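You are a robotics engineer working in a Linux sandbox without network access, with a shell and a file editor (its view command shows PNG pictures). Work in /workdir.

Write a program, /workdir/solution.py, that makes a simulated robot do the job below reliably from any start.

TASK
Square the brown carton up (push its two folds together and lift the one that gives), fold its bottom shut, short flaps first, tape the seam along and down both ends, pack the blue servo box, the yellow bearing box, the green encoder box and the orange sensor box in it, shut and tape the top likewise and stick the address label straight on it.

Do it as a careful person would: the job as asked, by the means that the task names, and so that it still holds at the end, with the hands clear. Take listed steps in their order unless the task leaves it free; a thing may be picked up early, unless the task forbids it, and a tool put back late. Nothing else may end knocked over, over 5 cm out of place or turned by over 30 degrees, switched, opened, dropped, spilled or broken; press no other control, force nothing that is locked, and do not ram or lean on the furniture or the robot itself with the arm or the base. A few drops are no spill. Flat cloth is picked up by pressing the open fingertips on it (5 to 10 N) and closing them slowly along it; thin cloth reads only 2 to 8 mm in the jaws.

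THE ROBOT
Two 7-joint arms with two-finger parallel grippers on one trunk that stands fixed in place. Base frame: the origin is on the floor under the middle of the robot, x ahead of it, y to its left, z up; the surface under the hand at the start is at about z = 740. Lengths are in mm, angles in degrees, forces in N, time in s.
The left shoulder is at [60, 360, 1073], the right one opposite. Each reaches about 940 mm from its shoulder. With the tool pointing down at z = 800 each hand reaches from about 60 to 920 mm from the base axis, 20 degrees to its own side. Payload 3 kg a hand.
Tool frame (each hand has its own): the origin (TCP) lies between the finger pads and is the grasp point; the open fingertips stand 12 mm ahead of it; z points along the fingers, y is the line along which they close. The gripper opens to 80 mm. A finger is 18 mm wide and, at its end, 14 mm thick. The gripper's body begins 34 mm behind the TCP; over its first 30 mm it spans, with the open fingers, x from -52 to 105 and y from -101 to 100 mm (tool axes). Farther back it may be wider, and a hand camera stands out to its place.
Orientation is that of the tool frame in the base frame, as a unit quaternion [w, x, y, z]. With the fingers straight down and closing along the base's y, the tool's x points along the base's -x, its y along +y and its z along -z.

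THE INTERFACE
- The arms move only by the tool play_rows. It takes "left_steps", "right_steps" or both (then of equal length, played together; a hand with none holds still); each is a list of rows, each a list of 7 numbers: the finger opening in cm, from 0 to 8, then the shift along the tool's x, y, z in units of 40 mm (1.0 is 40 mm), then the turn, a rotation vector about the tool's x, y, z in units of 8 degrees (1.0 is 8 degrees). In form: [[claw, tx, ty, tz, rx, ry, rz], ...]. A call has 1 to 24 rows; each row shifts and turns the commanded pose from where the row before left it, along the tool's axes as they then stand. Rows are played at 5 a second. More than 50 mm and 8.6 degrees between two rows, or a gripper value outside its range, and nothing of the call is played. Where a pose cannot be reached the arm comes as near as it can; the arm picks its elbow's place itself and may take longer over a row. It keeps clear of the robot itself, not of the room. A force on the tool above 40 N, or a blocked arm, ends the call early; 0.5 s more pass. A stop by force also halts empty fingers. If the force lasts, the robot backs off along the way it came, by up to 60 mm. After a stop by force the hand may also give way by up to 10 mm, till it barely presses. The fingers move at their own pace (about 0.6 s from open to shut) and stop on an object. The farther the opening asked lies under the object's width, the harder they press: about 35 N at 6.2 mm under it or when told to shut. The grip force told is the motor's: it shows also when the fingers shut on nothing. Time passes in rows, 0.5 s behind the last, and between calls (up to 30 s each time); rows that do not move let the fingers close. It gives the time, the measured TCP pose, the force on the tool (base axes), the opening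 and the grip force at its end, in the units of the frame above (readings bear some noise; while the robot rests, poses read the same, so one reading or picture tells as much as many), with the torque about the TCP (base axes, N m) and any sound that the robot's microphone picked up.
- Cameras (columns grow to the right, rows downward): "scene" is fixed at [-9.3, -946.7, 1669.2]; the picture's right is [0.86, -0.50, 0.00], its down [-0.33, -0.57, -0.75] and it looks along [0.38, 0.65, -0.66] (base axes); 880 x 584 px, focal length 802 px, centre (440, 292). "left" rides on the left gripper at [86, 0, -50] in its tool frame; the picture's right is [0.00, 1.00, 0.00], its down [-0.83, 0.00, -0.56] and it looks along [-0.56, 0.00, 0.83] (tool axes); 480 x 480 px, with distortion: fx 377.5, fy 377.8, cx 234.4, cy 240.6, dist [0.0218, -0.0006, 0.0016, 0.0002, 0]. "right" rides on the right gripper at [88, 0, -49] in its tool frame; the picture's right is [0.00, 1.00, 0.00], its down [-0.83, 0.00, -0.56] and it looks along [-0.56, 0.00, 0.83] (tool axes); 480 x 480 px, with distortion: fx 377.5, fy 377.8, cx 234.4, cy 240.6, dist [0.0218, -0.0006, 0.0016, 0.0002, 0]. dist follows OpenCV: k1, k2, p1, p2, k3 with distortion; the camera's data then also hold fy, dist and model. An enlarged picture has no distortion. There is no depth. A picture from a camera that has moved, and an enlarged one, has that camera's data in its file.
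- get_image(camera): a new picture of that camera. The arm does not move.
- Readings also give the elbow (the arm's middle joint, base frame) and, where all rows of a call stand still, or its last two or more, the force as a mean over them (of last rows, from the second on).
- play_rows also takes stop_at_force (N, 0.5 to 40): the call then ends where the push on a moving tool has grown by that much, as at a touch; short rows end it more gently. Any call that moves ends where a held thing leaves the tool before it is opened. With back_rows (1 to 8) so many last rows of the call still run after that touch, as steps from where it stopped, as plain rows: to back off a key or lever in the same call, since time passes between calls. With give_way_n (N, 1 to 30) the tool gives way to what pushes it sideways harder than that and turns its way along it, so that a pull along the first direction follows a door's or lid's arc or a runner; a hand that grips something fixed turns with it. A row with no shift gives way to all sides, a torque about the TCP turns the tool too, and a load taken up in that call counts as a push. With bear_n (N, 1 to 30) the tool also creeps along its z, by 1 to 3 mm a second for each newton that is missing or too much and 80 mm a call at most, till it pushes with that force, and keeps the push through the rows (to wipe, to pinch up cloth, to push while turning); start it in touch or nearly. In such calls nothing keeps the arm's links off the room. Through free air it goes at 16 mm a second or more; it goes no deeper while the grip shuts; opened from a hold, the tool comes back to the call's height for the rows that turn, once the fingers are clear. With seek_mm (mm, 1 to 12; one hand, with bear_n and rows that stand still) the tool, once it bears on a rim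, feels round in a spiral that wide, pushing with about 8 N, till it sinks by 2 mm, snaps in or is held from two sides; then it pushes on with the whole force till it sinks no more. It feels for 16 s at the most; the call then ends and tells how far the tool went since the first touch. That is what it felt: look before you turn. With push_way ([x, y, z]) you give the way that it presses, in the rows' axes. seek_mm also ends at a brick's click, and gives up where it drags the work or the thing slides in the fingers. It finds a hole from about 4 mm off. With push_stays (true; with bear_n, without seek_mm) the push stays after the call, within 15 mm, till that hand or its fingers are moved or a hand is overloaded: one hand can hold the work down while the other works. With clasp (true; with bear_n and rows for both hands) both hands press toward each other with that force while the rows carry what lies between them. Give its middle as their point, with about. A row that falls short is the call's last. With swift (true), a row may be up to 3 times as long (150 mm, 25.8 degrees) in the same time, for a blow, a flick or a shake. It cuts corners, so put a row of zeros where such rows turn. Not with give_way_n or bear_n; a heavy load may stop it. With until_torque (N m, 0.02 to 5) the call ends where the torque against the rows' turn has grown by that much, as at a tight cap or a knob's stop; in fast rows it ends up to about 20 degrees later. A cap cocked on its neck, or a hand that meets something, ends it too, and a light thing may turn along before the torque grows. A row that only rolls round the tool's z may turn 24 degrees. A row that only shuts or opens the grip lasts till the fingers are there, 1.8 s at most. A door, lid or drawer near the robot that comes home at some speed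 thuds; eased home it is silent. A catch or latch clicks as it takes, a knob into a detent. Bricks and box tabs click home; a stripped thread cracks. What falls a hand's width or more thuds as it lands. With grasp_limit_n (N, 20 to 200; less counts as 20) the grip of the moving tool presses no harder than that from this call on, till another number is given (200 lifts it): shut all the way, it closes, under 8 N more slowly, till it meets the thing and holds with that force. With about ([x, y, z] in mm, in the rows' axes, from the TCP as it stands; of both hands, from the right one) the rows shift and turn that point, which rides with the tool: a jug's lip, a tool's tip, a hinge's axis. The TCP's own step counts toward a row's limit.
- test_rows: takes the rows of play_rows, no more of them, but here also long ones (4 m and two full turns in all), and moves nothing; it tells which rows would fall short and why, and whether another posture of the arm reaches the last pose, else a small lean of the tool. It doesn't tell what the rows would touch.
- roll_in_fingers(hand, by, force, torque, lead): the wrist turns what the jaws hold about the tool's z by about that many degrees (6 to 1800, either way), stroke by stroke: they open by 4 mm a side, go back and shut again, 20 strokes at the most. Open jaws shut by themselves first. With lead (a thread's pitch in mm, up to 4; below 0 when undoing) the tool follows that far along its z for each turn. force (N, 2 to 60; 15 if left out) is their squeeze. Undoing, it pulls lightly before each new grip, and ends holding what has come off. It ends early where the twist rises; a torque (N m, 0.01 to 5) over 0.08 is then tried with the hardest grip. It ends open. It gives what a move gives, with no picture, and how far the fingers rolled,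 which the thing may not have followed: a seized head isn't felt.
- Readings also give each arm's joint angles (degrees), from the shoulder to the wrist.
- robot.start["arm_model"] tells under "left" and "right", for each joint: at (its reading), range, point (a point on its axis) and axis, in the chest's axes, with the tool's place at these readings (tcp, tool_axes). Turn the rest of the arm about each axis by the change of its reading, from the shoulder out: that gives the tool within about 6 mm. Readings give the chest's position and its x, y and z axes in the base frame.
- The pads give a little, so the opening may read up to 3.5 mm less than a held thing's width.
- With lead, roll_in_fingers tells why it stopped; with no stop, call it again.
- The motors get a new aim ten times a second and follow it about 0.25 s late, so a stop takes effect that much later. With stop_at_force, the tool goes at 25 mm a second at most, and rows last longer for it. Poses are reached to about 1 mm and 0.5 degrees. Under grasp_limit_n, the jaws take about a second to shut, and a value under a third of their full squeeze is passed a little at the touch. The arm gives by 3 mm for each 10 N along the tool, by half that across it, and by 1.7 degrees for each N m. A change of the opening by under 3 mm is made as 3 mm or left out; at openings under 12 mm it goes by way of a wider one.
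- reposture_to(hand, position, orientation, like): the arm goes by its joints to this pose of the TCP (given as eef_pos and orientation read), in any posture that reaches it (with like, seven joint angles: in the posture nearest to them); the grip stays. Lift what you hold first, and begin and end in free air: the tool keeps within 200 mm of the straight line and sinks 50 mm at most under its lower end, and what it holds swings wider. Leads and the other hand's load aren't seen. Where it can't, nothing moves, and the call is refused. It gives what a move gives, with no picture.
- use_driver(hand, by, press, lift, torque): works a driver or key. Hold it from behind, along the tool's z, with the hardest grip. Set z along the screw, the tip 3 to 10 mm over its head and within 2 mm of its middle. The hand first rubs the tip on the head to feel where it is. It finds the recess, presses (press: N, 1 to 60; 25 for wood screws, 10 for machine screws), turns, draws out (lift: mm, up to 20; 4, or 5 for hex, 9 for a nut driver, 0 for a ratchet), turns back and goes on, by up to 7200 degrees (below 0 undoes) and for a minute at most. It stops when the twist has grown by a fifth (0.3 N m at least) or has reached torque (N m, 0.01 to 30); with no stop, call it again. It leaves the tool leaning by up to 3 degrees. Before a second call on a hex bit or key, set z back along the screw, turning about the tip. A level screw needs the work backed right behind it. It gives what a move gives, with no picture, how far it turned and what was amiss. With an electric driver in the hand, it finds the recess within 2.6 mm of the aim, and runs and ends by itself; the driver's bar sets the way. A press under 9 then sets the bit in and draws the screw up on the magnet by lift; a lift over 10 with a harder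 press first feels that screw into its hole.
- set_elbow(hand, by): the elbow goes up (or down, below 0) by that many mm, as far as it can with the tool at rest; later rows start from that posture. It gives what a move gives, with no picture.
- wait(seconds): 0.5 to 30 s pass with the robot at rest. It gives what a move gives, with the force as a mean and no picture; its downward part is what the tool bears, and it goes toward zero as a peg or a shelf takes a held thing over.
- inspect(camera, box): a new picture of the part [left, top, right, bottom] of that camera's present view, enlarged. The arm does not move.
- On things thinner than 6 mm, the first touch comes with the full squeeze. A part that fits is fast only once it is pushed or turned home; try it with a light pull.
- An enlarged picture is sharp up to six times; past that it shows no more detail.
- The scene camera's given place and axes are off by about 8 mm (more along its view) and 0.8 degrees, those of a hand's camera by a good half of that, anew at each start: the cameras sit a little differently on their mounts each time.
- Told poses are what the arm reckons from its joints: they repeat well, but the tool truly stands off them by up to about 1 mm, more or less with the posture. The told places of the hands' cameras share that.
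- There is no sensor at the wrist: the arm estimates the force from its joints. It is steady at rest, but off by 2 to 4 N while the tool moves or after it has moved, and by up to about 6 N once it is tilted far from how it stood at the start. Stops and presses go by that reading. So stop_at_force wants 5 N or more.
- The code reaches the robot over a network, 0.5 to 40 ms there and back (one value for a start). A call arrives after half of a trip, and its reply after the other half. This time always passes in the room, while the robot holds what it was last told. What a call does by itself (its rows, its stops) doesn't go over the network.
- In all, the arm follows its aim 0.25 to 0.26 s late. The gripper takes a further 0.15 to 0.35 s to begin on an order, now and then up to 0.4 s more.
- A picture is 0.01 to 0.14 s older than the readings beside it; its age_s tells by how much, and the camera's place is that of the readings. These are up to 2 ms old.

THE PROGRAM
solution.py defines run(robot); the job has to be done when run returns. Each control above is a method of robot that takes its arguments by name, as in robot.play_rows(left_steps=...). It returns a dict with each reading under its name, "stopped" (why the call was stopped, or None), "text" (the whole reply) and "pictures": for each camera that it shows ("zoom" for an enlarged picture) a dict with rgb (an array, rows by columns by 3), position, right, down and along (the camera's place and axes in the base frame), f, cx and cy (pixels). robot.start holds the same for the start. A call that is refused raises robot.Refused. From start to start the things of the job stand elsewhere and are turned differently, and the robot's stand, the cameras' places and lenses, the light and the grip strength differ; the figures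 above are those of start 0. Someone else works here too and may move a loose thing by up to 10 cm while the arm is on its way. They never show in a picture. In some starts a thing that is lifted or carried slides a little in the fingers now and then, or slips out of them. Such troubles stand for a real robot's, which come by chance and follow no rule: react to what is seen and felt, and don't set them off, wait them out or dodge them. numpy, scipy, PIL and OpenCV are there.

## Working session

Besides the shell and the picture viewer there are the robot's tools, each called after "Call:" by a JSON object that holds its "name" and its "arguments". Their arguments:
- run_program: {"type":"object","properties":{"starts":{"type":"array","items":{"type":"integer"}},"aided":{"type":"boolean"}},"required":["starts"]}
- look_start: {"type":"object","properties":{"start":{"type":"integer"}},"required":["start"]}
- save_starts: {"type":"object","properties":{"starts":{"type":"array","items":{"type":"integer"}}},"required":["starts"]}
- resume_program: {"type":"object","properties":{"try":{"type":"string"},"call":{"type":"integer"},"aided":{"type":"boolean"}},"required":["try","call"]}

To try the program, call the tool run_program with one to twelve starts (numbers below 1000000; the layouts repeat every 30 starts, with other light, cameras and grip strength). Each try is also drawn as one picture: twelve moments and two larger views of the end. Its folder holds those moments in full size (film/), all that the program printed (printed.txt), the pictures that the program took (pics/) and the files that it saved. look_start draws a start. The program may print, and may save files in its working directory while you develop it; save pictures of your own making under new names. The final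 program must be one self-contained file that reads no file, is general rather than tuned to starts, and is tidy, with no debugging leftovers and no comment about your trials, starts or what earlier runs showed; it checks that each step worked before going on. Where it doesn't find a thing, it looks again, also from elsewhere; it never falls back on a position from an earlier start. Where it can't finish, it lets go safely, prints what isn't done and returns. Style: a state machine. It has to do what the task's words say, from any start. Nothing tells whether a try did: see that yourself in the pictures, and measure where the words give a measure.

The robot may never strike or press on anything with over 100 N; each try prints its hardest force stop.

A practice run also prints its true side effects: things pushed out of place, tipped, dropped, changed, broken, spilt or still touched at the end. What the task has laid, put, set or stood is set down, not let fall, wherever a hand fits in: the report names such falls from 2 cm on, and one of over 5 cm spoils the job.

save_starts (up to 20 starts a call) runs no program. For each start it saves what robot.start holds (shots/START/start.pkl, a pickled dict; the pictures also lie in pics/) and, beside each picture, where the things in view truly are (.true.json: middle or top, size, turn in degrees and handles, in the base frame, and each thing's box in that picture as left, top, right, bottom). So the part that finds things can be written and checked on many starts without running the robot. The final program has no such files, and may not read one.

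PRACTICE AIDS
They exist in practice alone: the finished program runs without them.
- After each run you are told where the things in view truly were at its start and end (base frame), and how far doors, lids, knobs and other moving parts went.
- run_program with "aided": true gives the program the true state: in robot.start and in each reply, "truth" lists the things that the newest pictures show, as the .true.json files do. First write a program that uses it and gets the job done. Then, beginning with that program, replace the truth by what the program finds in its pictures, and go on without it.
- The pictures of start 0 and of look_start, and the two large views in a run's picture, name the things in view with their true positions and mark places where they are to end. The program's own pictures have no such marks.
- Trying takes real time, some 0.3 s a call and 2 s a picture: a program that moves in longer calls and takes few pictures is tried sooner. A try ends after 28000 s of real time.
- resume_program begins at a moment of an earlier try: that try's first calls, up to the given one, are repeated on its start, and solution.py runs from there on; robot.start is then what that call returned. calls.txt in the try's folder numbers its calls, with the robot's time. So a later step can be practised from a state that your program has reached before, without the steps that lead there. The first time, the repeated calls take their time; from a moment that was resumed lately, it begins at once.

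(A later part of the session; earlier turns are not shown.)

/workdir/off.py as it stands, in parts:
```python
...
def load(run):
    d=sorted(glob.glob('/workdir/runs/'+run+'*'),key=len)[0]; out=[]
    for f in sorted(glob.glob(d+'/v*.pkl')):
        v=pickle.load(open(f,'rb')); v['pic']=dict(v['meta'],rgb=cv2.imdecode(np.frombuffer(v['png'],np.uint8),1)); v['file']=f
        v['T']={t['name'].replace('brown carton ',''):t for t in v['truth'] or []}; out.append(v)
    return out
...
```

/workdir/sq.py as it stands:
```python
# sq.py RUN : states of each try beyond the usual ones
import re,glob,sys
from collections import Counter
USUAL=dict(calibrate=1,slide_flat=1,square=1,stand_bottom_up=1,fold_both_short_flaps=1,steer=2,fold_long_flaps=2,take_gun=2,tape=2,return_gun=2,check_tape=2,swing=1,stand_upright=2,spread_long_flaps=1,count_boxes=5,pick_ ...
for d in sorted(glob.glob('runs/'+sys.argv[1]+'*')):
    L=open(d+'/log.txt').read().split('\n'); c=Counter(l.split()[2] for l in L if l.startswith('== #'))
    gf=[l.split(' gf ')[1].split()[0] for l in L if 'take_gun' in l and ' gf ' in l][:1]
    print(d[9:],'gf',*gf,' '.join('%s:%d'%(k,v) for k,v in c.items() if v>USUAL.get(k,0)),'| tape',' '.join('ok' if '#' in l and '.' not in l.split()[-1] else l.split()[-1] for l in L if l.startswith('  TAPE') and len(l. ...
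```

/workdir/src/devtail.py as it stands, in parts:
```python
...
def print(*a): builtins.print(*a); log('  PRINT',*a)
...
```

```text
truly, parts that move: brown carton back top flap turns from 90 (shut) to 0 (open) degrees: 0 at the start, -94.3 to 1.1 on the way, -52.7 at the end; brown carton right top flap turns from 90 (shut) to 0 (open) degrees: -0 at the start, -0.1 to 0.2 on the way, 0.2 at the end; brown carton front top flap turns from 90 (shut) to 0 (open) degrees: 0 at the start, -116.1 to 0.3 on the way, -116.1 at the end; brown carton left top flap turns from 90 (shut) to 0 (open) degrees: 0 at the start, 0 to 0 on the way, 0 at the end; brown carton back wall turns from 90 (shut) to 0 (open) degrees: 178 at the start, 45 to 178 on the way, 90.7 at the end; brown carton right wall turns from 90 (shut) to 0 (open) degrees: 2 at the start, 2 to 135 on the way, 89.3 at the end; brown carton left wall turns from 90 (shut) to 0 (open) degrees: 2 at the start, 2 to 135 on the way, 89.3 at the end; brown carton left bottom flap turns from 90 (shut) to 0 (open) degrees: 0 at the start, 0 to 153.9 on the way, 89.8 at the end
square: stopped in row 6 (left hand): the force on the tool passed its limit at 40 N (the readings are from after the stop); the commanded pose is now the measured one
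square: stopped in row 5 (left hand): the force on the tool passed its limit at 40 N (the readings are from after the stop); the commanded pose is now the measured one
square: stopped in row 7 (left hand): the force on the tool passed its limit at 40 N (the readings are from after the stop); the commanded pose is now the measured one
stow_box: stopped in row 9 (right hand): the held thing left the tool; the commanded pose is now the measured one
pick_box: stopped in row 5 (right hand): the held thing left the tool; the commanded pose is now the measured one
pick_box: it is no longer where it was seen
pick_box: it is no longer where it was seen
pick_box: it is no longer where it was seen
pick_box: it is no longer where it was seen
pick_box: it is no longer where it was seen

start 35: the program ran to its end; ended at 612 s after 281 calls; force stops 0; side effects: none; picture: runs/066_start35/film.png
truly, at the start (base frame, mm): blue servo box middle [415.0, 184.0, 769.0], turned -88.0 degrees; brown carton inside top [383.0, -134.0, 823.0], turned -73.0 degrees; yellow bearing box middle [417.0, 89.0, 763.0], turned -88.0 degrees; green encoder box middle [329.0, 182.0, 766.0], turned -88.0 degrees; orange sensor box middle [331.0, 87.0, 767.0], turned -88.0 degrees; address label middle [583.0, 156.0, 815.0], turned -111.0 degrees; brown carton back wall middle [473.0, -273.0, 751.0], turned to 178.0 degrees (shut 90.0, open 0.0); brown carton back top flap middle [561.0, -246.0, 751.0], turned to -0.0 degrees (shut 90.0, open 0.0); label feeder middle [626.0, 140.0, 777.0], turned -111.0 degrees; brown carton back bottom flap middle [386.0, -300.0, 751.0], turned to 0.0 degrees (shut 90.0, open 0.0); carton leaflet middle [733.0, -203.0, 873.0], turned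 -94.0 degrees; brown carton front top flap middle [513.0, -93.0, 742.0], turned to 0.0 degrees (shut 90.0, open 0.0); brown carton left wall middle [417.0, -92.0, 748.0], turned to 2.0 degrees (shut 90.0, open 0.0); brown carton left top flap middle [500.0, -66.0, 748.0], turned to 0.0 degrees (shut 90.0, open 0.0); brown carton front bottom flap middle [339.0, -148.0, 742.0], turned to 0.0 degrees (shut 90.0, open 0.0); brown carton left bottom flap middle [333.0, -118.0, 748.0], turned to 0.0 degrees (shut 90.0, open 0.0)
truly, at the end (base frame, mm): brown carton middle [441.0, -123.0, 792.0], turned -1.0 degrees; blue servo box middle [415.0, 184.0, 769.0], turned -88.0 degrees; brown carton inside top [440.0, -205.0, 748.0], turned -1.0 degrees; yellow bearing box middle [417.0, 89.0, 763.0], turned -88.0 degrees; green encoder box middle [301.0, 194.0, 766.0], turned -92.0 degrees; orange sensor box middle [331.0, 87.0, 767.0], turned -88.0 degrees; address label middle [583.0, 156.0, 815.0], turned -111.0 degrees; brown carton back top flap middle [439.0, -320.0, 868.0], turned to -52.9 degrees (shut 90.0, open 0.0); red tape gun middle [462.0, -547.0, 769.0], turned 4.0 degrees; green hose plug middle [406.0, 492.0, 756.0], turned 0.0 degrees; blue hose plug middle [365.0, 492.0, 756.0], turned 0.0 degrees; red hose plug middle [447.0, 492.0, 756.0], turned 0.0 degrees; yellow hose plug middle [324.0, 492.0, 756.0], turned 0.0 degrees; brown carton back wall middle [439.0, -287.0, 792.0], turned to 90.5 degrees (shut 90.0, open 0.0); hose board middle [380.0, 720.0, 744.0], turned -90.0 degrees; brown carton left top flap middle [328.0, -203.0, 880.0], turned to 0.0 degrees (shut 90.0, open 0.0)
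truly, parts that move: brown carton back wall turns from 90 (shut) to 0 (open) degrees: 178 at the start, 45 to 178 on the way, 90.5 at the end; brown carton back top flap turns from 90 (shut) to 0 (open) degrees: -0 at the start, -94 to 0.8 on the way, -52.9 at the end; brown carton back bottom flap turns from 90 (shut) to 0 (open) degrees: 0 at the start, -0.1 to 90.4 on the way, 90.1 at the end; brown carton front top flap turns from 90 (shut) to 0 (open) degrees: 0 at the start, -93.4 to 1 on the way, -52.5 at the end; brown carton left wall turns from 90 (shut) to 0 (open) degrees: 2 at the start, 2 to 135 on the way, 89.5 at the end; brown carton left top flap turns from 90 (shut) to 0 (open) degrees: 0 at the start, 0 to 0 on the way, 0 at the end; brown carton front bottom flap turns from 90 (shut) to 0 (open) degrees: 0 at the start, 0 to 90.4 on the way, 90.2 at the end; brown carton left bottom flap turns from 90 (shut) to 0 (open) degrees: 0 at the start, 0 to 150.6 on the way, 90 at the end
pick_box: it is no longer where it was seen
pick_box: right hand out of reach, approached as far as the arm can: row 2 (row 2: the arm would meet the other arm; short by 4.0 mm and 0.0 degrees)
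recover: right hand out of reach, approached as far as the arm can: row 1 (row 1: the arm would meet the other arm; short by 15.0 mm and 0.0 degrees)
recover: right hand out of reach, approached as far as the arm can: row 1 (row 1: the arm would meet the other arm; short by 15.0 mm and 0.0 degrees)
recover: right hand out of reach, approached as far as the arm can: row 1 (row 1: the arm would meet the other arm; short by 15.0 mm and 0.0 degrees)
recover: right hand out of reach, approached as far as the arm can: row 1 (row 1: the arm would meet the other arm; short by 15.0 mm and 0.0 degrees)
Gave up at 'recover'. Not done: packing the green box, packing the blue box, packing the orange box, packing the yellow box, shutting and taping the top, the label.
recover: right hand out of reach, approached as far as the arm can: row 1 (row 1: the arm would meet the other arm; short by 15.0 mm and 0.0 degrees)

start 36: the program ran to its end; ended at 1170 s after 542 calls; force stops 0; side effects: none; picture: runs/066_start36/film.png
truly, at the start (base frame, mm): blue servo box middle [423.0, 151.0, 769.0], turned -94.0 degrees; brown carton inside top [347.0, -171.0, 823.0], turned -99.0 degrees; yellow bearing box middle [416.0, 56.0, 763.0], turned -94.0 degrees; green encoder box middle [338.0, 158.0, 766.0], turned -94.0 degrees; orange sensor box middle [330.0, 63.0, 767.0], turned -94.0 degrees; address label middle [529.0, 131.0, 815.0], turned -106.0 degrees; label feeder middle [573.0, 119.0, 777.0], turned -106.0 degrees; picking board middle [372.0, 110.0, 744.0], turned -94.0 degrees; brown carton front top flap middle [481.0, -192.0, 742.0], turned to 0.0 degrees (shut 90.0, open 0.0); brown carton left top flap middle [482.0, -162.0, 748.0],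 turned to 0.0 degrees (shut 90.0, open 0.0); brown carton back top flap middle [456.0, -350.0, 751.0], turned to 0.0 degrees (shut 90.0, open 0.0); carton leaflet middle [770.0, -219.0, 873.0], turned -83.0 degrees; brown carton right top flap middle [448.0, -379.0, 745.0], turned to -0.0 degrees (shut 90.0, open 0.0); brown carton left wall middle [396.0, -148.0, 748.0], turned to 2.0 degrees (shut 90.0, open 0.0); brown carton back wall middle [366.0, -336.0, 751.0], turned to 178.0 degrees (shut 90.0, open 0.0); brown carton right wall middle [361.0, -366.0, 745.0], turned to 2.0 degrees (shut 90.0, open 0.0)
truly, at the end (base frame, mm): brown carton middle [394.0, -132.0, 792.0], turned 40.0 degrees; address label middle [476.0, -233.0, 845.0], turned 129.0 degrees; red tape gun middle [437.0, -562.0, 769.0], turned 21.0 degrees; brown carton left top flap middle [392.0, -241.0, 838.0], turned to 90.9 degrees (shut 90.0, open 0.0); brown carton back top flap middle [473.0, -227.0, 843.0], turned to 90.1 degrees (shut 90.0, open 0.0); brown carton left wall middle [360.0, -267.0, 792.0], turned to 89.9 degrees (shut 90.0, open 0.0); brown carton back wall middle [499.0, -258.0, 792.0], turned to 90.1 degrees (shut 90.0, open 0.0)
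truly, parts that move: brown carton front top flap turns from 90 (shut) to 0 (open) degrees: 0 at the start, -93.8 to 90.3 on the way, 90.3 at the end; brown carton left top flap turns from 90 (shut) to 0 (open) degrees: 0 at the start, 0 to 153 on the way, 90.9 at the end; brown carton back top flap turns from 90 (shut) to 0 (open) degrees: 0 at the start, -94.2 to 90.3 on the way, 90.1 at the end; brown carton right top flap turns from 90 (shut) to 0 (open) degrees: -0 at the start, -0.4 to 151.3 on the way, 90 at the end; brown carton left wall turns from 90 (shut) to 0 (open) degrees: 2 at the start, 2 to 135 on the way, 89.9 at the end; brown carton back wall turns from 90 (shut) to 0 (open) degrees: 178 at the start, 45 to 178 on the way, 90.1 at the end; brown carton right wall turns from 90 (shut) to 0 (open) degrees: 2 at the start, 2 to 135 on the way, 89.9 at the end; brown carton left bottom flap turns from 90 (shut) to 0 (open) degrees: 0 at the start, 0 to 152.4 on the way, 89.7 at the end
The carton is packed, taped and labelled.

start 37: the program ran to its end; ended at 1176 s after 542 calls; force stops 0; side effects: none; picture: runs/066_start37/film.png
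truly, at the start (base frame, mm): blue servo box middle [447.0, 189.0, 769.0], turned -89.0 degrees; brown carton inside top [364.0, -157.0, 823.0], turned -97.0 degrees; yellow bearing box middle [449.0, 94.0, 763.0], turned -89.0 degrees; green encoder box middle [361.0, 187.0, 766.0], turned -89.0 degrees; orange sensor box middle [363.0, 92.0, 767.0], turned -89.0 degrees; address label middle [568.0, 114.0, 815.0], turned -68.0 degrees; label feeder middle [610.0, 131.0, 777.0], turned -68.0 degrees; carton leaflet middle [737.0, -201.0, 873.0], turned -96.0 degrees; brown carton back top flap middle [480.0, -332.0, 751.0], turned to 0.0 degrees (shut 90.0, open 0.0); brown carton front top flap middle [499.0, -174.0, 742.0], turned to 0.0 degrees (shut 90.0, open 0.0); brown carton left top flap middle [499.0, -143.0, 748.0], turned to 0.0 degrees (shut 90.0, open 0.0); brown carton right top flap middle [473.0, -362.0, 745.0], turned to -0.0 degrees (shut 90.0, open 0.0); picking board middle [400.0, 143.0, 744.0], turned -89.0 degrees; brown carton back wall middle [389.0, -321.0, 751.0], turned to 178.0 degrees (shut 90.0, open 0.0); brown carton left wall middle [412.0, -133.0, 748.0], turned to 2.0 degrees (shut 90.0, open 0.0); brown carton right wall middle [386.0, -352.0, 745.0], turned to 2.0 degrees (shut 90.0, open 0.0)
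truly, at the end (base frame, mm): brown carton middle [388.0, -134.0, 792.0], turned 39.0 degrees; address label middle [451.0, -242.0, 845.0], turned 119.0 degrees; red tape gun middle [439.0, -539.0, 769.0], turned 17.0 degrees; green hose plug middle [406.0, 492.0, 756.0], turned 0.0 degrees; blue hose plug middle [365.0, 492.0, 756.0], turned 0.0 degrees; red hose plug middle [447.0, 492.0, 756.0], turned 0.0 degrees; yellow hose plug middle [324.0, 492.0, 756.0], turned 0.0 degrees; brown carton left top flap middle [385.0, -243.0, 839.0], turned to 90.2 degrees (shut 90.0, open 0.0); brown carton back top flap middle [467.0, -229.0, 843.0], turned to 90.2 degrees (shut 90.0, open 0.0); hose board middle [380.0, 720.0, 744.0], turned -90.0 degrees; brown carton left wall middle [354.0, -268.0, 792.0], turned to 89.7 degrees (shut 90.0, open 0.0); brown carton back wall middle [493.0, -261.0, 792.0], turned to 90.3 degrees (shut 90.0, open 0.0); air test panel middle [563.0, 720.0, 761.0], turned -90.0 degrees; brown carton front top flap middle [414.0, -166.0, 843.0], turned to 90.3 degrees (shut 90.0, open 0.0)
truly, parts that move: brown carton back top flap turns from 90 (shut) to 0 (open) degrees: 0 at the start, -94.2 to 90.3 on the way, 90.2 at the end; brown carton front top flap turns from 90 (shut) to 0 (open) degrees: 0 at the start, -94 to 90.3 on the way, 90.3 at the end; brown carton left top flap turns from 90 (shut) to 0 (open) degrees: 0 at the start, 0 to 151.7 on the way, 90.2 at the end; brown carton right top flap turns from 90 (shut) to 0 (open) degrees: -0 at the start, -0.2 to 152.3 on the way, 90.4 at the end; brown carton back wall turns from 90 (shut) to 0 (open) degrees: 178 at the start, 45 to 178 on the way, 90.3 at the end; brown carton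 left wall turns from 90 (shut) to 0 (open) degrees: 2 at the start, 2 to 135 on the way, 89.7 at the end; brown carton right wall turns from 90 (shut) to 0 (open) degrees: 2 at the start, 2 to 135 on the way, 89.7 at the end; brown carton left bottom flap turns from 90 (shut) to 0 (open) degrees: 0 at the start, 0 to 152.4 on the way, 89.7 at the end
Not done: the label is 11 degrees askew.

start 38: the program ran to its end; ended at 1156 s after 542 calls; force stops 0; side effects: none; picture: runs/066_start38/film.png
truly, at the start (base frame, mm): brown carton inside top [369.0, -138.0, 823.0], turned -84.0 degrees; yellow bearing box middle [422.0, 82.0, 763.0], turned -86.0 degrees; green encoder box middle [329.0, 170.0, 766.0], turned -86.0 degrees; orange sensor box middle [336.0, 76.0, 767.0], turned -86.0 degrees; address label middle [547.0, 119.0, 815.0], turned -107.0 degrees; brown carton back wall middle [431.0, -292.0, 751.0], turned to 178.0 degrees (shut 90.0, open 0.0); brown carton back top flap middle [522.0, -282.0, 751.0], turned to 0.0 degrees (shut 90.0, open 0.0); brown carton right wall middle [434.0, -322.0, 745.0], turned to 2.0 degrees (shut 90.0, open 0.0); brown carton right top flap middle [521.0, -313.0, 745.0], turned to -0.0 degrees (shut 90.0, open 0.0); brown carton front top flap middle [505.0, -123.0, 742.0], turned to 0.0 degrees (shut 90.0, open 0.0); brown carton left wall middle [410.0, -103.0, 748.0], turned to 2.0 degrees (shut 90.0, open 0.0); brown carton left top flap middle [497.0, -94.0, 748.0], turned to 0.0 degrees (shut 90.0, open 0.0); brown carton back bottom flap middle [340.0, -302.0, 751.0], turned to 0.0 degrees (shut 90.0, open 0.0); brown carton right bottom flap middle [348.0, -332.0, 745.0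], turned to -0.0 degrees (shut 90.0, open 0.0); brown carton front bottom flap middle [323.0, -143.0, 742.0], turned to 0.0 degrees (shut 90.0, open 0.0); brown carton left bottom flap middle [324.0, -113.0, 748.0], turned to 0.0 degrees (shut 90.0, open 0.0)
truly, at the end (base frame, mm): brown carton middle [385.0, -134.0, 792.0], turned 39.0 degrees; red tape gun middle [442.0, -552.0, 769.0], turned 14.0 degrees; brown carton left top flap middle [382.0, -242.0, 837.0], turned to 92.6 degrees (shut 90.0, open 0.0); brown carton back top flap middle [464.0, -228.0, 843.0], turned to 90.3 degrees (shut 90.0, open 0.0); hose board middle [380.0, 720.0, 744.0], turned -90.0 degrees; brown carton left wall middle [351.0, -268.0, 792.0], turned to 89.3 degrees (shut 90.0, open 0.0); brown carton back wall middle [490.0, -260.0, 792.0], turned to 90.7 degrees (shut 90.0, open 0.0); air test panel middle [563.0, 720.0, 761.0], turned -90.0 degrees
truly, parts that move: brown carton back wall turns from 90 (shut) to 0 (open) degrees: 178 at the start, 45 to 178 on the way, 90.7 at the end; brown carton back top flap turns from 90 (shut) to 0 (open) degrees: 0 at the start, -94.3 to 90.4 on the way, 90.3 at the end; brown carton right wall turns from 90 (shut) to 0 (open) degrees: 2 at the start, 2 to 135 on the way, 89.3 at the end; brown carton right top flap turns from 90 (shut) to 0 (open) degrees: -0 at the start, -0.1 to 150.1 on the way, 91.3 at the end; brown carton front top flap turns from 90 (shut) to 0 (open) degrees: 0 at the start, -93.7 to 90.4 on the way, 90.4 at the end; brown carton left wall turns from 90 (shut) to 0 (open) degrees: 2 at the start, 2 to 135 on the way, 89.3 at the end; brown carton left top flap turns from 90 (shut) to 0 (open) degrees: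 0 at the start, 0 to 155.7 on the way, 92.6 at the end; brown carton back bottom flap turns from 90 (shut) to 0 (open) degrees: 0 at the start, -0.1 to 90.4 on the way, 90 at the end
The carton is packed, taped and labelled.
```

```bash
cd /workdir && python3 sq.py 066; for r in 066_start16 066_start34; do echo $r; grep "square:\|CARTON" runs/$r/log.txt | cut -c1-135 | sed -n '2,14p'; done; echo; for d in runs/06[456]_*; do echo -n "${d:9} "; awk '/== #[0-9]* square/{n++} n==1 && /square:/ && !/PRINT/' $d/log.txt | sed -n '8,11p' | sed 's/.*square:[0-9]* \([lr]\) .* e \(\[.*\]\) F \(\[.*\]\) op.*/\1 \3/' | tr '\n' ' ' | tr -s ' '; grep -B40 -m1 "== #[0-9]* square" $d/log.txt | grep CARTON | tail -1 | sed 's/.*seen lying \(\S*\) \(\S*\) h\(\S*\) .*true lying \(\S*\) \(\S*\) h\(\S*\) .*/\1 \2 \3 \4 \5 \6/' | awk '{printf "err %.1f %.1f %.1f\n",$1-$4,$2-$5,$3-$6}'; done
```

```text
start16 gf square:5 recover:6 | tape 
start26 gf 43.1 spread_long_flaps:2 count_boxes:7 pick_box:6 recover:3 | tape ok ok ok ok
start28 gf 38.7  | tape ok ok ok ok
start29 gf 29.6  | tape ok ok ok ok
start3 gf 30.1 count_boxes:6 pick_box:5 recover:2 | tape ok ok ok ok
start34 gf 29.7 slide_flat:4 square:4 recover:10 count_boxes:10 pick_box:10 | tape ok ok
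start35 gf 41.3 recover:6 | tape ok ok
start36 gf 26.9  | tape ok ok ok ok
start37 gf 26.9  | tape ok ok ok ok
start38 gf 44.3  | tape ok ok ok ok
066_start16
  CARTON v12 seen lying 440.0 -210.9 h-89.5 s2 [0, 0, 0, 0] 0.73 | true lying 441.6 -210.0 h-89.3 s2 [0, 0, 0, 0] | 1s
77.5 square:902 Sr [ 442 -419 1005] e [ 0.4 -0.   0.2] F [-2.1 -0.1  0. ] op 79.6 q [-46, -31, 41, 154, 15, 50, -110]
79.5 square:903 l [438   3 824] e [-0.5 -0.2  0.5] F [1.5 0.  0.4] op 59.9 q [44, 21, 0, 133, 1, 26, -47]
79.5 square:903 r [ 442 -419  825] e [-0.2 -0.1 -0. ] F [ 0.1 -0.5  0.1] op 59.7 q [-65, 11, 51, 156, -47, 22, -60]
80.8 square:904 l [438   2 781] e [0. 0. 0.] F [1.4 0.7 0.3] op 59.9 q [44, 27, 0, 132, 0, 21, -46]
80.8 square:904 r [ 442 -420  778] e [0. 0. 0.] F [ 0.6 -2.2 -1.4] op 59.7 q [-55, 22, 38, 151, -67, 22, -45]
  PRINT square: stopped in row 3 (left hand): the force on the tool passed its limit at 40 N (the readings are from after the stop); th
  CARTON v14 seen lying 439.6 -210.9 h-89.6 s2 [0, 0, 0, 0] 0.74 | true lying 441.6 -210.0 h-89.3 s2 [0, 0, 0, 0] | 2s
111.2 square:902 Sr [ 441 -419 1005] e [ 0.3 -0.3  0.3] F [ 0.4 -0.9 -0.3] op 79.6 q [-46, -31, 41, 154, 15, 50, -110]
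113.2 square:903 l [438   3 824] e [-0.2 -0.2  0.2] F [0.9 0.4 0.9] op 59.9 q [44, 21, 0, 133, 0, 26, -47]
113.2 square:903 r [ 441 -419  825] e [-0.6  1.  -0.5] F [ 0.   0.  -0.6] op 59.7 q [-65, 11, 50, 156, -47, 22, -60]
114.5 square:904 l [439   2 781] e [0. 0. 0.] F [1.4 0.2 0.6] op 59.9 q [45, 27, -1, 132, 1, 20, -47]
114.5 square:904 r [ 441 -420  778] e [0. 0. 0.] F [-0.9 -1.2 -0.6] op 59.7 q [-55, 22, 37, 151, -68, 22, -44]
066_start34
  CARTON v12 seen lying 440.6 -211.1 h-89.7 s2 [0, 0, 0, 0] 0.73 | true lying 438.0 -210.0 h-90.0 s2 [0, 0, 0, 0] | 2s
78.9 square:902 Sr [ 442 -420 1005] e [-0.3  0.3 -0.5] F [-0.3  0.5 -0.2] op 79.8 q [-46, -31, 41, 154, 15, 50, -109]
81.0 square:903 l [439   3 824] e [ 0.  -0.2 -0.6] F [-0.6  1.8  0. ] op 60.0 q [45, 21, -1, 133, 1, 26, -47]
81.0 square:903 r [ 442 -420  825] e [-0.2 -0.1 -0.1] F [ 0.2 -0.7 -2. ] op 59.7 q [-67, 11, 52, 156, -48, 22, -59]
82.2 square:904 l [439   3 766] e [-0.1 -0.4  0.4] F [-0.8  1.   0.4] op 60.0 q [44, 29, 0, 131, 1, 19, -47]
82.2 square:904 r [ 442 -420  767] e [-0.3 -0.   0.5] F [-1.5  0.4 -0.4] op 59.7 q [-55, 25, 37, 149, -72, 23, -41]
83.3 square:906 l [439  -9 754] e [0.1 0.1 0.2] F [-0.2  0.3 -0.3] op 60.0 q [45, 32, 0, 129, 1, 19, -46]
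83.3 square:906 r [ 442 -412  755] e [ 0.6  0.2 -0.2] F [ 0.3 -0.5 -1.6] op 59.7 q [-52, 27, 35, 148, -76, 23, -37]
84.5 square:907 l [440 -24 754] e [ 1.   8.7 -0.4] F [-1.7 22.3  5.5] op 60.0 q [46, 33, -1, 128, 0, 20, -45]
84.5 square:907 r [ 442 -402  755] e [ 0.2 -7.9 -0. ] F [  0.1 -21.7  -1. ] op 59.7 q [-52, 27, 35, 148, -76, 24, -36]
86.8 square:910 l [439 -18 754] e [ 0.3  4.4 -0.5] F [-1.  11.6  2.7] op 60.0 q [45, 32, -1, 128, 1, 20, -46]
86.8 square:910 r [ 442 -396  804] e [-0.1 -4.2  0.1] F [  1.9 -12.1   0.6] op 59.7 q [-58, 16, 45, 154, -58, 23, -49]
88.5 square:910 l [440 -38 754] e [0. 0. 0.] F [-3.5  4.3  5.9] op 60.0 q [47, 34, -1, 124, 0, 22, -43]

start1 l [-0.1 27.3 5.5] r [ 0.3 -20.3 0.9] l [-0.4 15.9 3. ] r [ -2.4 -12.4 4.3] err 0.3 -1.4 -0.2
start12 l [-1.5 24.3 4.5] r [ -0.4 -23.7 -0.6] l [-1.5 13.2 2.1] r [ -1.2 -14.8 1.9] err 0.6 0.1 0.1
start14 l [-0.4 24.7 7.9] r [ -0.7 -21.5 0.3] l [-0.2 14.6 4.6] r [ -0.4 -12.5 -0.5] err -0.2 -1.0 -0.3
start15 l [-3.1 25.6 8.4] r [ 1.1 -21.5 0.9] l [-0.5 14.3 4. ] r [ 1.1 -13.7 4.7] err -1.3 -1.5 0.2
start17 l [-1. 24.9 6.3] r [ -0.5 -21.2 2.3] l [-0.6 14.7 3.1] r [ -0.1 -13.5 2.6] err -0.9 1.8 -0.1
start18 l [ 2.2 22.4 3.5] r [ -1.1 -21.5 1.7] l [ 2.4 11.4 1.4] r [ -0.3 -11.6 2.1] err -0.9 -0.4 -0.5
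start19 l [-1.3 23.6 8.7] r [ -0.3 -22. -1.1] l [ 1. 13.8 5.1] r [ -0.5 -13.4 1.5] err 0.5 -0.5 -0.1
start2 l [-1.4 24.1 5.7] r [ 0.8 -25.2 0.3] l [-0.8 15.2 3.3] r [ 0.6 -16. 2.6] err -1.5 0.9 -0.1
start20 start21 l [-3.2 23. 3.4] r [ 2.8 -22.6 0.4] l [-1.6 13.9 1. ] r [ -0.1 -14.3 1.5] err 1.1 -0.5 0.1
start22 start23 l [ 0.9 22.6 5.9] r [ -2.1 -20.9 -2.2] l [ 0.3 13.4 3.8] r [ 1. -13.8 -0.3] err -0.2 -2.6 -0.5
start17 l [-1.8 22.9 7.9] r [ -0.9 -19.7 1.8] l [-1.2 12.9 4.4] r [ 0.2 -12.9 2.5] err -0.7 0.5 -0.4
start2 l [-2.1 25. 7.5] r [ 2.5 -22. -0.1] l [-2.3 15.8 5. ] r [ 2.3 -16.4 1.1] err -1.6 -0.4 0.0
start20 l [-1. 21.1 3.4] r [ 2.8 -19.7 0.7] l [ 0. 10.5 0. ] r [ 2.1 -13.1 2.2] err 0.3 0.4 0.4
start22 l [ 1.3 22.9 3.9] r [ 1.7 -22.3 -0.8] l [ 1. 12.2 1.5] r [ 1.3 -14.1 0.9] err 0.9 -2.5 0.3
start24 l [-0.6 22.2 6.9] r [ 0.3 -22.3 1.1] l [ 2.2 11.9 2.4] r [ -0.5 -13.5 2.3] err -0.6 1.1 0.1
start25 l [-2. 22.9 6.3] r [ -0.7 -21.6 0.3] l [-0.9 14.2 3.2] r [ -0.8 -12.6 1.4] err 0.2 0.3 -0.8
start26 l [-1.4 25.2 6.8] r [ 1.2 -22.4 0.1] l [ 1.4 14.2 1.6] r [ 0.8 -13.4 0.8] err -1.0 -1.2 -0.5
start27 l [ 2. 25.3 7.6] r [ -2.6 -23.5 2.6] l [ 2.1 16.2 5. ] r [ -0.6 -16.1 0.7] err 0.3 -1.9 0.2
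start28 l [-0.7 27.5 8.3] r [ -0.5 -21.9 -0.6] l [ 1.5 16.5 3.6] r [ -0.9 -13.6 0.9] err 1.0 -0.1 -0.2
start29 l [-1.8 25.3 6.8] r [ -0.9 -20.4 1.1] l [-2.4 14.1 3.5] r [ -0.3 -11.3 2.1] err -0.3 -4.6 -0.1
start16 err -1.6 -0.9 -0.2
start26 l [-2.4 24.5 7.2] r [ 2.7 -21. 0.1] l [ 0.1 13.9 4.3] r [ 1.7 -13. 0.5] err 0.9 -3.4 0.5
start28 l [-0.8 26.3 9.2] r [ -2.7 -23.7 -0.4] l [-1.1 16.1 4.9] r [ -1.6 -13. 0.9] err 0.4 0.9 -1.0
start29 l [-1.3 24.5 6.6] r [ -1.5 -22.3 2.2] l [-1.3 13.5 2. ] r [ -1.9 -12.3 2. ] err -2.3 -2.9 -0.3
start3 l [-1.9 23. 5.4] r [ 2.3 -20.8 0.7] l [ 0. 11.5 1.2] r [ 2.7 -11.4 2.2] err -0.2 -2.0 -0.2
start34 l [-1.7 22.3 5.5] r [ 0.1 -21.7 -1. ] l [-1. 11.6 2.7] r [ 1.9 -12.1 0.6] err 2.6 -1.1 0.3
start35 l [-3. 23.5 4.7] r [ 1.5 -20.6 1. ] l [-2.1 12.1 1.2] r [ 1.1 -11.5 2.6] err 0.9 0.4 0.3
start36 l [-0.6 25.1 9.9] r [ -1.7 -23.2 -1.5] l [-0.5 14.3 6. ] r [ -1.1 -16. 3.8] err 0.1 0.6 -0.2
start37 l [-3.6 24.2 7.9] r [ 0.4 -23.8 0. ] l [-2.9 14. 2.2] r [ -1.3 -11.8 -0.9] err -0.5 -0.1 0.2
start38 l [-1.2 24.1 8.4] r [ 0.4 -20.1 0.4] l [ 0.4 13.7 4.8] r [ -0.4 -12.1 3. ] err -1.2 -2.4 -0.1
```

```bash
cd /workdir && grep -n "square:\|CARTON\|slide_flat\|heard\|recover" runs/066_start34/log.txt | cut -c1-150 | sed -n '18,112p' | grep -v ":90[2346] \|slide_flat:"; ls runs/066_start34/ | grep -v pkl; ls shots | head -40 | tr '\n' ' '; python3 - <<'E'
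import json,glob
f=sorted(glob.glob('/workdir/shots/16/pics/*true.json')+glob.glob('/workdir/shots/16/*true.json'))
print(f)
for t in json.load(open(f[-1])):
    if any(k in t['name'] for k in('feeder','board','gun','leaflet')): print(t)
E
```

```text
48:84.5 square:907 l [440 -24 754] e [ 1.   8.7 -0.4] F [-1.7 22.3  5.5] op 60.0 q [46, 33, -1, 128, 0, 20, -45]
49:84.5 square:907 r [ 442 -402  755] e [ 0.2 -7.9 -0. ] F [  0.1 -21.7  -1. ] op 59.7 q [-52, 27, 35, 148, -76, 24, -36]
50:86.8 square:910 l [439 -18 754] e [ 0.3  4.4 -0.5] F [-1.  11.6  2.7] op 60.0 q [45, 32, -1, 128, 1, 20, -46]
51:86.8 square:910 r [ 442 -396  804] e [-0.1 -4.2  0.1] F [  1.9 -12.1   0.6] op 59.7 q [-58, 16, 45, 154, -58, 23, -49]
54:88.5 square:910 l [440 -38 754] e [0. 0. 0.] F [-3.5  4.3  5.9] op 60.0 q [47, 34, -1, 124, 0, 22, -43]
55:88.5 square:910 r [ 442 -408  843] e [0. 0. 0.] F [ 0.  -3.4  0.7] op 59.7 q [-64, 5, 55, 157, -41, 24, -61]
56:  PRINT square: stopped in row 6 (left hand): the force on the tool passed its limit at 40 N (the readings are from after the stop); the commanded 
57:== #6 recover t=88 call 44 cpu 17
58:91.5 recover:766 Gr [ 442 -408  843] e [ 0.4 -1.  -0.9] F [-0.3 -3.8 -0.1] op 71.4 gf 0.1 q [-65, 5, 55, 157, -40, 24, -62]
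59:94.8 recover:770 r [ 442 -405 1040] e [ 1.5 -1.7 -0.7] F [ 0.3 -0.5 -1.3] op 71.7 q [-41, -33, 38, 151, 10, 55, -104]
60:97.5 recover:772 Sr [ 430 -520 1120] e [ 0.4 -0.1 -0.3] F [ 0.2 -0.1  1.1] op 71.7 q [-23, -27, 0, 139, 0, 68, -23]
61:98.4 recover:766 Gl [440 -38 754] e [ 0.2 -2.  -0.1] F [ 0.3  0.3 -0.8] op 72.0 gf 0.0 q [47, 34, -1, 124, 0, 22, -43]
62:102.9 recover:770 l [ 440  -38 1040] e [ 0.  -1.5  0.4] F [-1.   0.5  0.8] op 72.0 q [45, 2, 1, 120, -1, 58, -43]
63:106.0 recover:772 Sl [ 400  560 1120] e [-0.3  0.2  0.6] F [ 0.1 -1.1 -0.5] op 72.0 q [-31, -29, 0, 140, 0, 69, -31]
69:  CARTON v14 seen lying 440.0 -241.7 h-89.2 s2 [0, 0, 0, 0] 0.67 | true lying 438.6 -239.8 h-89.3 s4 [0, 0, 0, 0] | 1s
70:== #8 slide_flat t=114 call 55 cpu 19
86:  CARTON v16 seen lying 440.4 -212.4 h-89.6 s2 [0, 0, 0, 0] 0.72 | true lying 438.6 -210.9 h-89.3 s2 [0, 0, 0, 0] | 1s
95:143.5 square:907 l [439 -25 754] e [ 1.6  8.2 -0.4] F [-0.7 22.1  6.1] op 60.0 q [47, 33, -2, 127, 1, 21, -45]
96:143.5 square:907 r [ 442 -403  755] e [-0.1 -8.8 -0.2] F [ -0.1 -22.2  -0.1] op 60.0 q [-51, 27, 34, 148, -75, 23, -37]
97:145.9 square:910 l [439 -19 754] e [ 0.7  3.8 -0.3] F [ 0.4 12.   3.2] op 60.0 q [46, 33, -1, 128, 1, 20, -46]
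98:145.9 square:910 r [ 442 -397  804] e [-0.4 -4.6  0.5] F [ -1.  -11.6   3. ] op 60.0 q [-57, 16, 44, 154, -57, 23, -50]
101:147.3 square:910 l [440 -34 754] e [0. 0. 0.] F [-1.7  4.7 -0.4] op 60.0 q [48, 34, -1, 125, 1, 22, -44]
102:147.3 square:910 r [ 441 -410  834] e [0. 0. 0.] F [-0.1 -1.4  0.3] op 59.7 q [-64, 8, 52, 156, -42, 22, -62]
103:  PRINT square: stopped in row 5 (left hand): the force on the tool passed its limit at 40 N (the readings are from after the stop); the commanded
104:== #11 recover t=147 call 75 cpu 20
105:150.5 recover:766 Gr [ 441 -410  834] e [ 0.6 -0.5 -1.2] F [ 0.1 -2.5 -0.8] op 71.4 gf 0.1 q [-64, 8, 52, 156, -42, 22, -62]
106:153.8 recover:770 r [ 441 -407 1040] e [ 0.2  0.1 -0.2] F [ 0.6 -0.3 -2.6] op 71.7 q [-43, -34, 38, 151, 14, 56, -108]
107:156.5 recover:772 Sr [ 430 -520 1120] e [0.5 0.2 0.6] F [1.1 0.2 0.2] op 71.7 q [-23, -27, 0, 139, 0, 69, -24]
108:157.7 recover:766 Gl [440 -34 754] e [ 0.9 -1.7  0. ] F [-0.5  0.4 -0.2] op 72.0 gf 0.0 q [48, 34, -1, 125, 1, 22, -44]
109:162.2 recover:770 l [ 440  -35 1040] e [ 0.1 -1.4  0.5] F [-0.1  0.  -0.2] op 72.0 q [46, 2, 0, 121, 0, 58, -43]
110:165.3 recover:772 Sl [ 400  560 1120] e [-0.5  0.5  0.3] F [-0.6  0.8  0.8] op 72.0 q [-31, -29, 0, 140, 0, 69, -30]
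116:  CARTON v18 seen lying 440.4 -239.0 h-89.5 s2 [0, 0, 0, 0] 0.71 | true lying 439.8 -236.9 h-89.6 s2 [0, 0, 0, 0] | 1s
117:== #13 slide_flat t=174 call 86 cpu 22
133:  CARTON v20 seen lying 440.7 -212.6 h-89.9 s2 [0, 0, 0, 0] 0.72 | true lying 439.8 -211.0 h-89.6 s2 [0, 0, 0, 0] | 2s
142:201.9 square:907 l [440 -25 754] e [ 1.   8.9 -0.3] F [-0.9 22.6  5.2] op 60.0 q [46, 33, -2, 127, 1, 21, -46]
143:201.9 square:907 r [ 441 -404  755] e [ 0.2 -7.6  0.3] F [  0.1 -21.5  -0.5] op 59.7 q [-50, 26, 33, 148, -75, 23, -37]
144:204.2 square:910 l [440 -20 754] e [ 0.4  4.2 -0.4] F [-0.6 10.5  3.9] op 60.0 q [46, 33, -1, 128, 2, 20, -46]
145:204.2 square:910 r [ 441 -398  804] e [-0.4 -4.3  0.2] F [ -0.6 -10.1   1.9] op 59.7 q [-57, 15, 44, 154, -56, 22, -50]
148:206.2 square:910 l [441 -47 754] e [0. 0. 0.] F [-3.4  5.3  1.7] op 60.0 q [48, 35, -1, 123, 1, 23, -43]
149:206.2 square:910 r [ 441 -411  852] e [0. 0. 0.] F [ 1.3 -2.9  0.3] op 59.7 q [-62, 1, 54, 158, -38, 25, -62]
150:  PRINT square: stopped in row 7 (left hand): the force on the tool passed its limit at 40 N (the readings are from after the stop); the commanded
151:== #16 recover t=206 call 106 cpu 24
152:209.3 recover:766 Gr [ 441 -411  852] e [ 0.1 -0.4 -0.5] F [ 1.1 -4.1  0. ] op 71.4 gf 0.0 q [-62, 1, 54, 157, -38, 25, -62]
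153:212.4 recover:770 r [ 441 -407 1040] e [ 0.2  0.3 -0.9] F [-0.5 -0.7 -1.1] op 71.7 q [-38, -33, 36, 152, 6, 54, -100]
154:215.0 recover:772 Sr [ 430 -520 1120] e [0.2 0.3 0.5] F [ 0.5  0.2 -0.9] op 71.7 q [-23, -28, 0, 139, 0, 68, -23]
155:216.1 recover:766 Gl [441 -47 754] e [ 0.3 -1.7  0.6] F [0.1 0.9 0.3] op 72.0 gf 0.0 q [48, 35, -1, 123, 1, 23, -43]
156:220.6 recover:770 l [ 441  -47 1040] e [ 0.4 -0.9  0.4] F [-1.2  0.6 -0.4] op 72.0 q [47, 4, 0, 119, 0, 58, -42]
157:223.7 recover:772 Sl [ 400  560 1120] e [-0.3  0.6 -0.3] F [ 0.7 -0.1 -0.9] op 72.0 q [-31, -29, 0, 140, 0, 69, -31]
163:  CARTON v22 seen lying 443.7 -254.8 h-89.4 s2 [0, 0, 0, 0] 0.55 | true lying 441.6 -252.7 h-89.3 s5 [0, 0, 0, 0] | 2s
164:== #18 slide_flat t=232 call 117 cpu 26
calls.txt
film
film.png
log.txt
pics
printed.txt
solution.py
0 1 10 11 12 13 14 15 16 17 18 19 2 20 21 22 23 24 25 26 27 28 29 3 4 5 6 7 8 9 ['/workdir/shots/16/pics/000_left.true.json', '/workdir/shots/16/pics/000_right.true.json', '/workdir/shots/16/pics/000_scene.true.json']Traceback (most recent call last):
  File "<stdin>", line 5, in <module>
  File "<stdin>", line 5, in <genexpr>
TypeError: string indices must be integers, not 'str'
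```

```bash
cd /workdir && for d in runs/06[56]_*; do echo -n "${d:9} "; grep "slide_flat:" $d/log.txt | grep -v PRINT | sed -n '3,8p' | sed 's/.*slide_flat:[0-9]* \([lr]\) .* e \[.* \(\S*\) *\] F \[.* \(\S*\) *\] op.*/\1 \3/' | tr '\n' ' '; echo; done; python3 - <<'E'
import json,glob
d=json.load(open('/workdir/shots/16/pics/000_scene.true.json')); print(d.keys() if isinstance(d,dict) else 0)
T=d['things'] if 'things' in d else d
for t in T:
    if any(k in t['name'] for k in('feeder','board','gun','leaflet','label')): print({k:v for k,v in t.items() if k!='box'})
E
grep -n "square:9\(1[0-9]\)" runs/066_start34/log.txt | tail -8 | cut -c1-120;  grep "square:9\(1[0-9]\)" runs/066_start36/log.txt | cut -c1-120
```

```text
start17 l -0.4 r 2.1 l 5.4 r 10.2 l 6.8 r 10.8 
start2 l 0.8 r 1.1 l 9.4 r 11.7 l 8.2 r 9.7 
start20 l -0.5 r -0.3 l 7.6 r 8.2 l 6.2 r 8.9 
start22 l 1.2 r 0.2 l 8.5 r 11.1 l 6.9 r 9.9 
start24 l 1.4 r  l 7.3 r 8.1 l 6.6 r 8.1 
start25 l 1.3 r -0.1 l 7.6 r 10.6 l 6.7 r 8.7 
start26 l -0.1 r -0.2 l 8.4 r 7.3 l  r 5.7 
start27 l 3.3 r 1.7 l 10.1 r 9.8 l 7.4 r 6.9 
start28 l 1.7 r -0.7 l 8.2 r 8.6 l 6.5 r 7.1 
start29 l -0.9 r  l 7.2 r 12.9 l 7.1 r 11.2 
start16 l 1.5 r -0.9 l 8.1 r 8.3 l 5.8 r 8.3 
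start26 l 2.1 r -0.7 l  r 6.1 l 5.1 r 5.2 
start28 l 1.1 r 0.1 l  r 7.8 l 7.8 r 7.1 
start29 l 1.3 r 2.4 l 7.9 r 10.4 l 7. r 10.4 
start3 l -1.6 r 1.8 l 5.6 r 9.4 l 5.8 r 9.4 
start34 l 0.3 r -0.7 l 12.4 r 9.5 l  r 8.7 
start35 l 0.1 r 1.6 l 7.6 r 7.8 l 5.9 r 7.1 
start36 l 0.7 r -0.1 l 8.1 r 11.9 l 5.8 r 8.3 
start37 l -0.1 r 0.6 l 5.9 r 10.1 l 5.7 r  
start38 l 3.4 r 1.5 l 10.6 r 10.7 l 10.6 r 10.2 
dict_keys(['time_s', 'things'])
{'name': 'address label', 'centre': [521.0, 72.0, 815.0], 'size': [50.0, 75.0, 0.0], 'yaw': -80.0, 'tilt': 0, 'foot_top_z': [815.0, 816.0]}
{'name': 'label feeder', 'centre': [566.0, 81.0, 777.0], 'size': [120.0, 118.0, 75.0], 'yaw': -80.0, 'tilt': 0, 'foot_top_z': [740.0, 815.0]}
{'name': 'picking board', 'centre': [376.0, 107.0, 744.0], 'size': [190.0, 190.0, 9.0], 'yaw': -91.0, 'tilt': 0, 'foot_top_z': [740.0, 749.0]}
145:204.2 square:910 r [ 441 -398  804] e [-0.4 -4.3  0.2] F [ -0.6 -10.1   1.9] op 59.7 q [-57, 15, 44, 154, -56, 22, -
148:206.2 square:910 l [441 -47 754] e [0. 0. 0.] F [-3.4  5.3  1.7] op 60.0 q [48, 35, -1, 123, 1, 23, -43]
149:206.2 square:910 r [ 441 -411  852] e [0. 0. 0.] F [ 1.3 -2.9  0.3] op 59.7 q [-62, 1, 54, 158, -38, 25, -62]
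191:263.2 square:910 l [440 -19 754] e [0.1 4.  0.3] F [ 1.3 13.5  3.8] op 59.7 q [46, 32, -1, 128, 2, 20, -47]
192:263.2 square:910 r [ 439 -397  804] e [-0.4 -3.9  1. ] F [  0.4 -11.4   1. ] op 60.0 q [-58, 15, 45, 154, -58, 23, -
193:267.7 square:910 l [ 440 -108  757] e [-1.1  0.4 -0.3] F [ 1.1  2.2 -1.2] op 60.0 q [38, 39, 13, 120, 9, 12, -52]
194:267.7 square:910 r [ 439 -355  913] e [-0.3 -0.3  0.7] F [-1.4 -3.5 -1. ] op 60.0 q [-66, -16, 85, 151, -38, 53, -44
195:270.2 square:915 l [ 450  130 1050] e [-0.8 -0.8  0.3] F [-0.3  0.2 -0.6] op 60.0 q [18, -18, 9, 143, 20, 50, -76]
88.2 square:910 l [441 -17 754] e [ 0.5  4.7 -0.2] F [-0.5 14.3  6. ] op 60.1 q [46, 32, -1, 128, 1, 20, -46]
88.2 square:910 r [ 443 -395  804] e [ 0.1 -4.8  0.7] F [ -1.1 -16.    3.8] op 60.0 q [-58, 16, 45, 154, -57, 23, -50]
92.7 square:910 l [ 442 -107  757] e [-0.3  1.2 -0.3] F [0.5 3.6 0. ] op 60.0 q [37, 39, 13, 120, 9, 11, -52]
92.7 square:910 r [ 442 -353  913] e [-0.1 -0.4  0.2] F [ 0.3 -4.   0.6] op 60.1 q [-67, -15, 86, 151, -40, 54, -43]
95.4 square:915 l [ 450  130 1050] e [-0.5  0.  -0.1] F [-1.   1.5  0.9] op 60.0 q [17, -18, 10, 143, 21, 50, -76]
```

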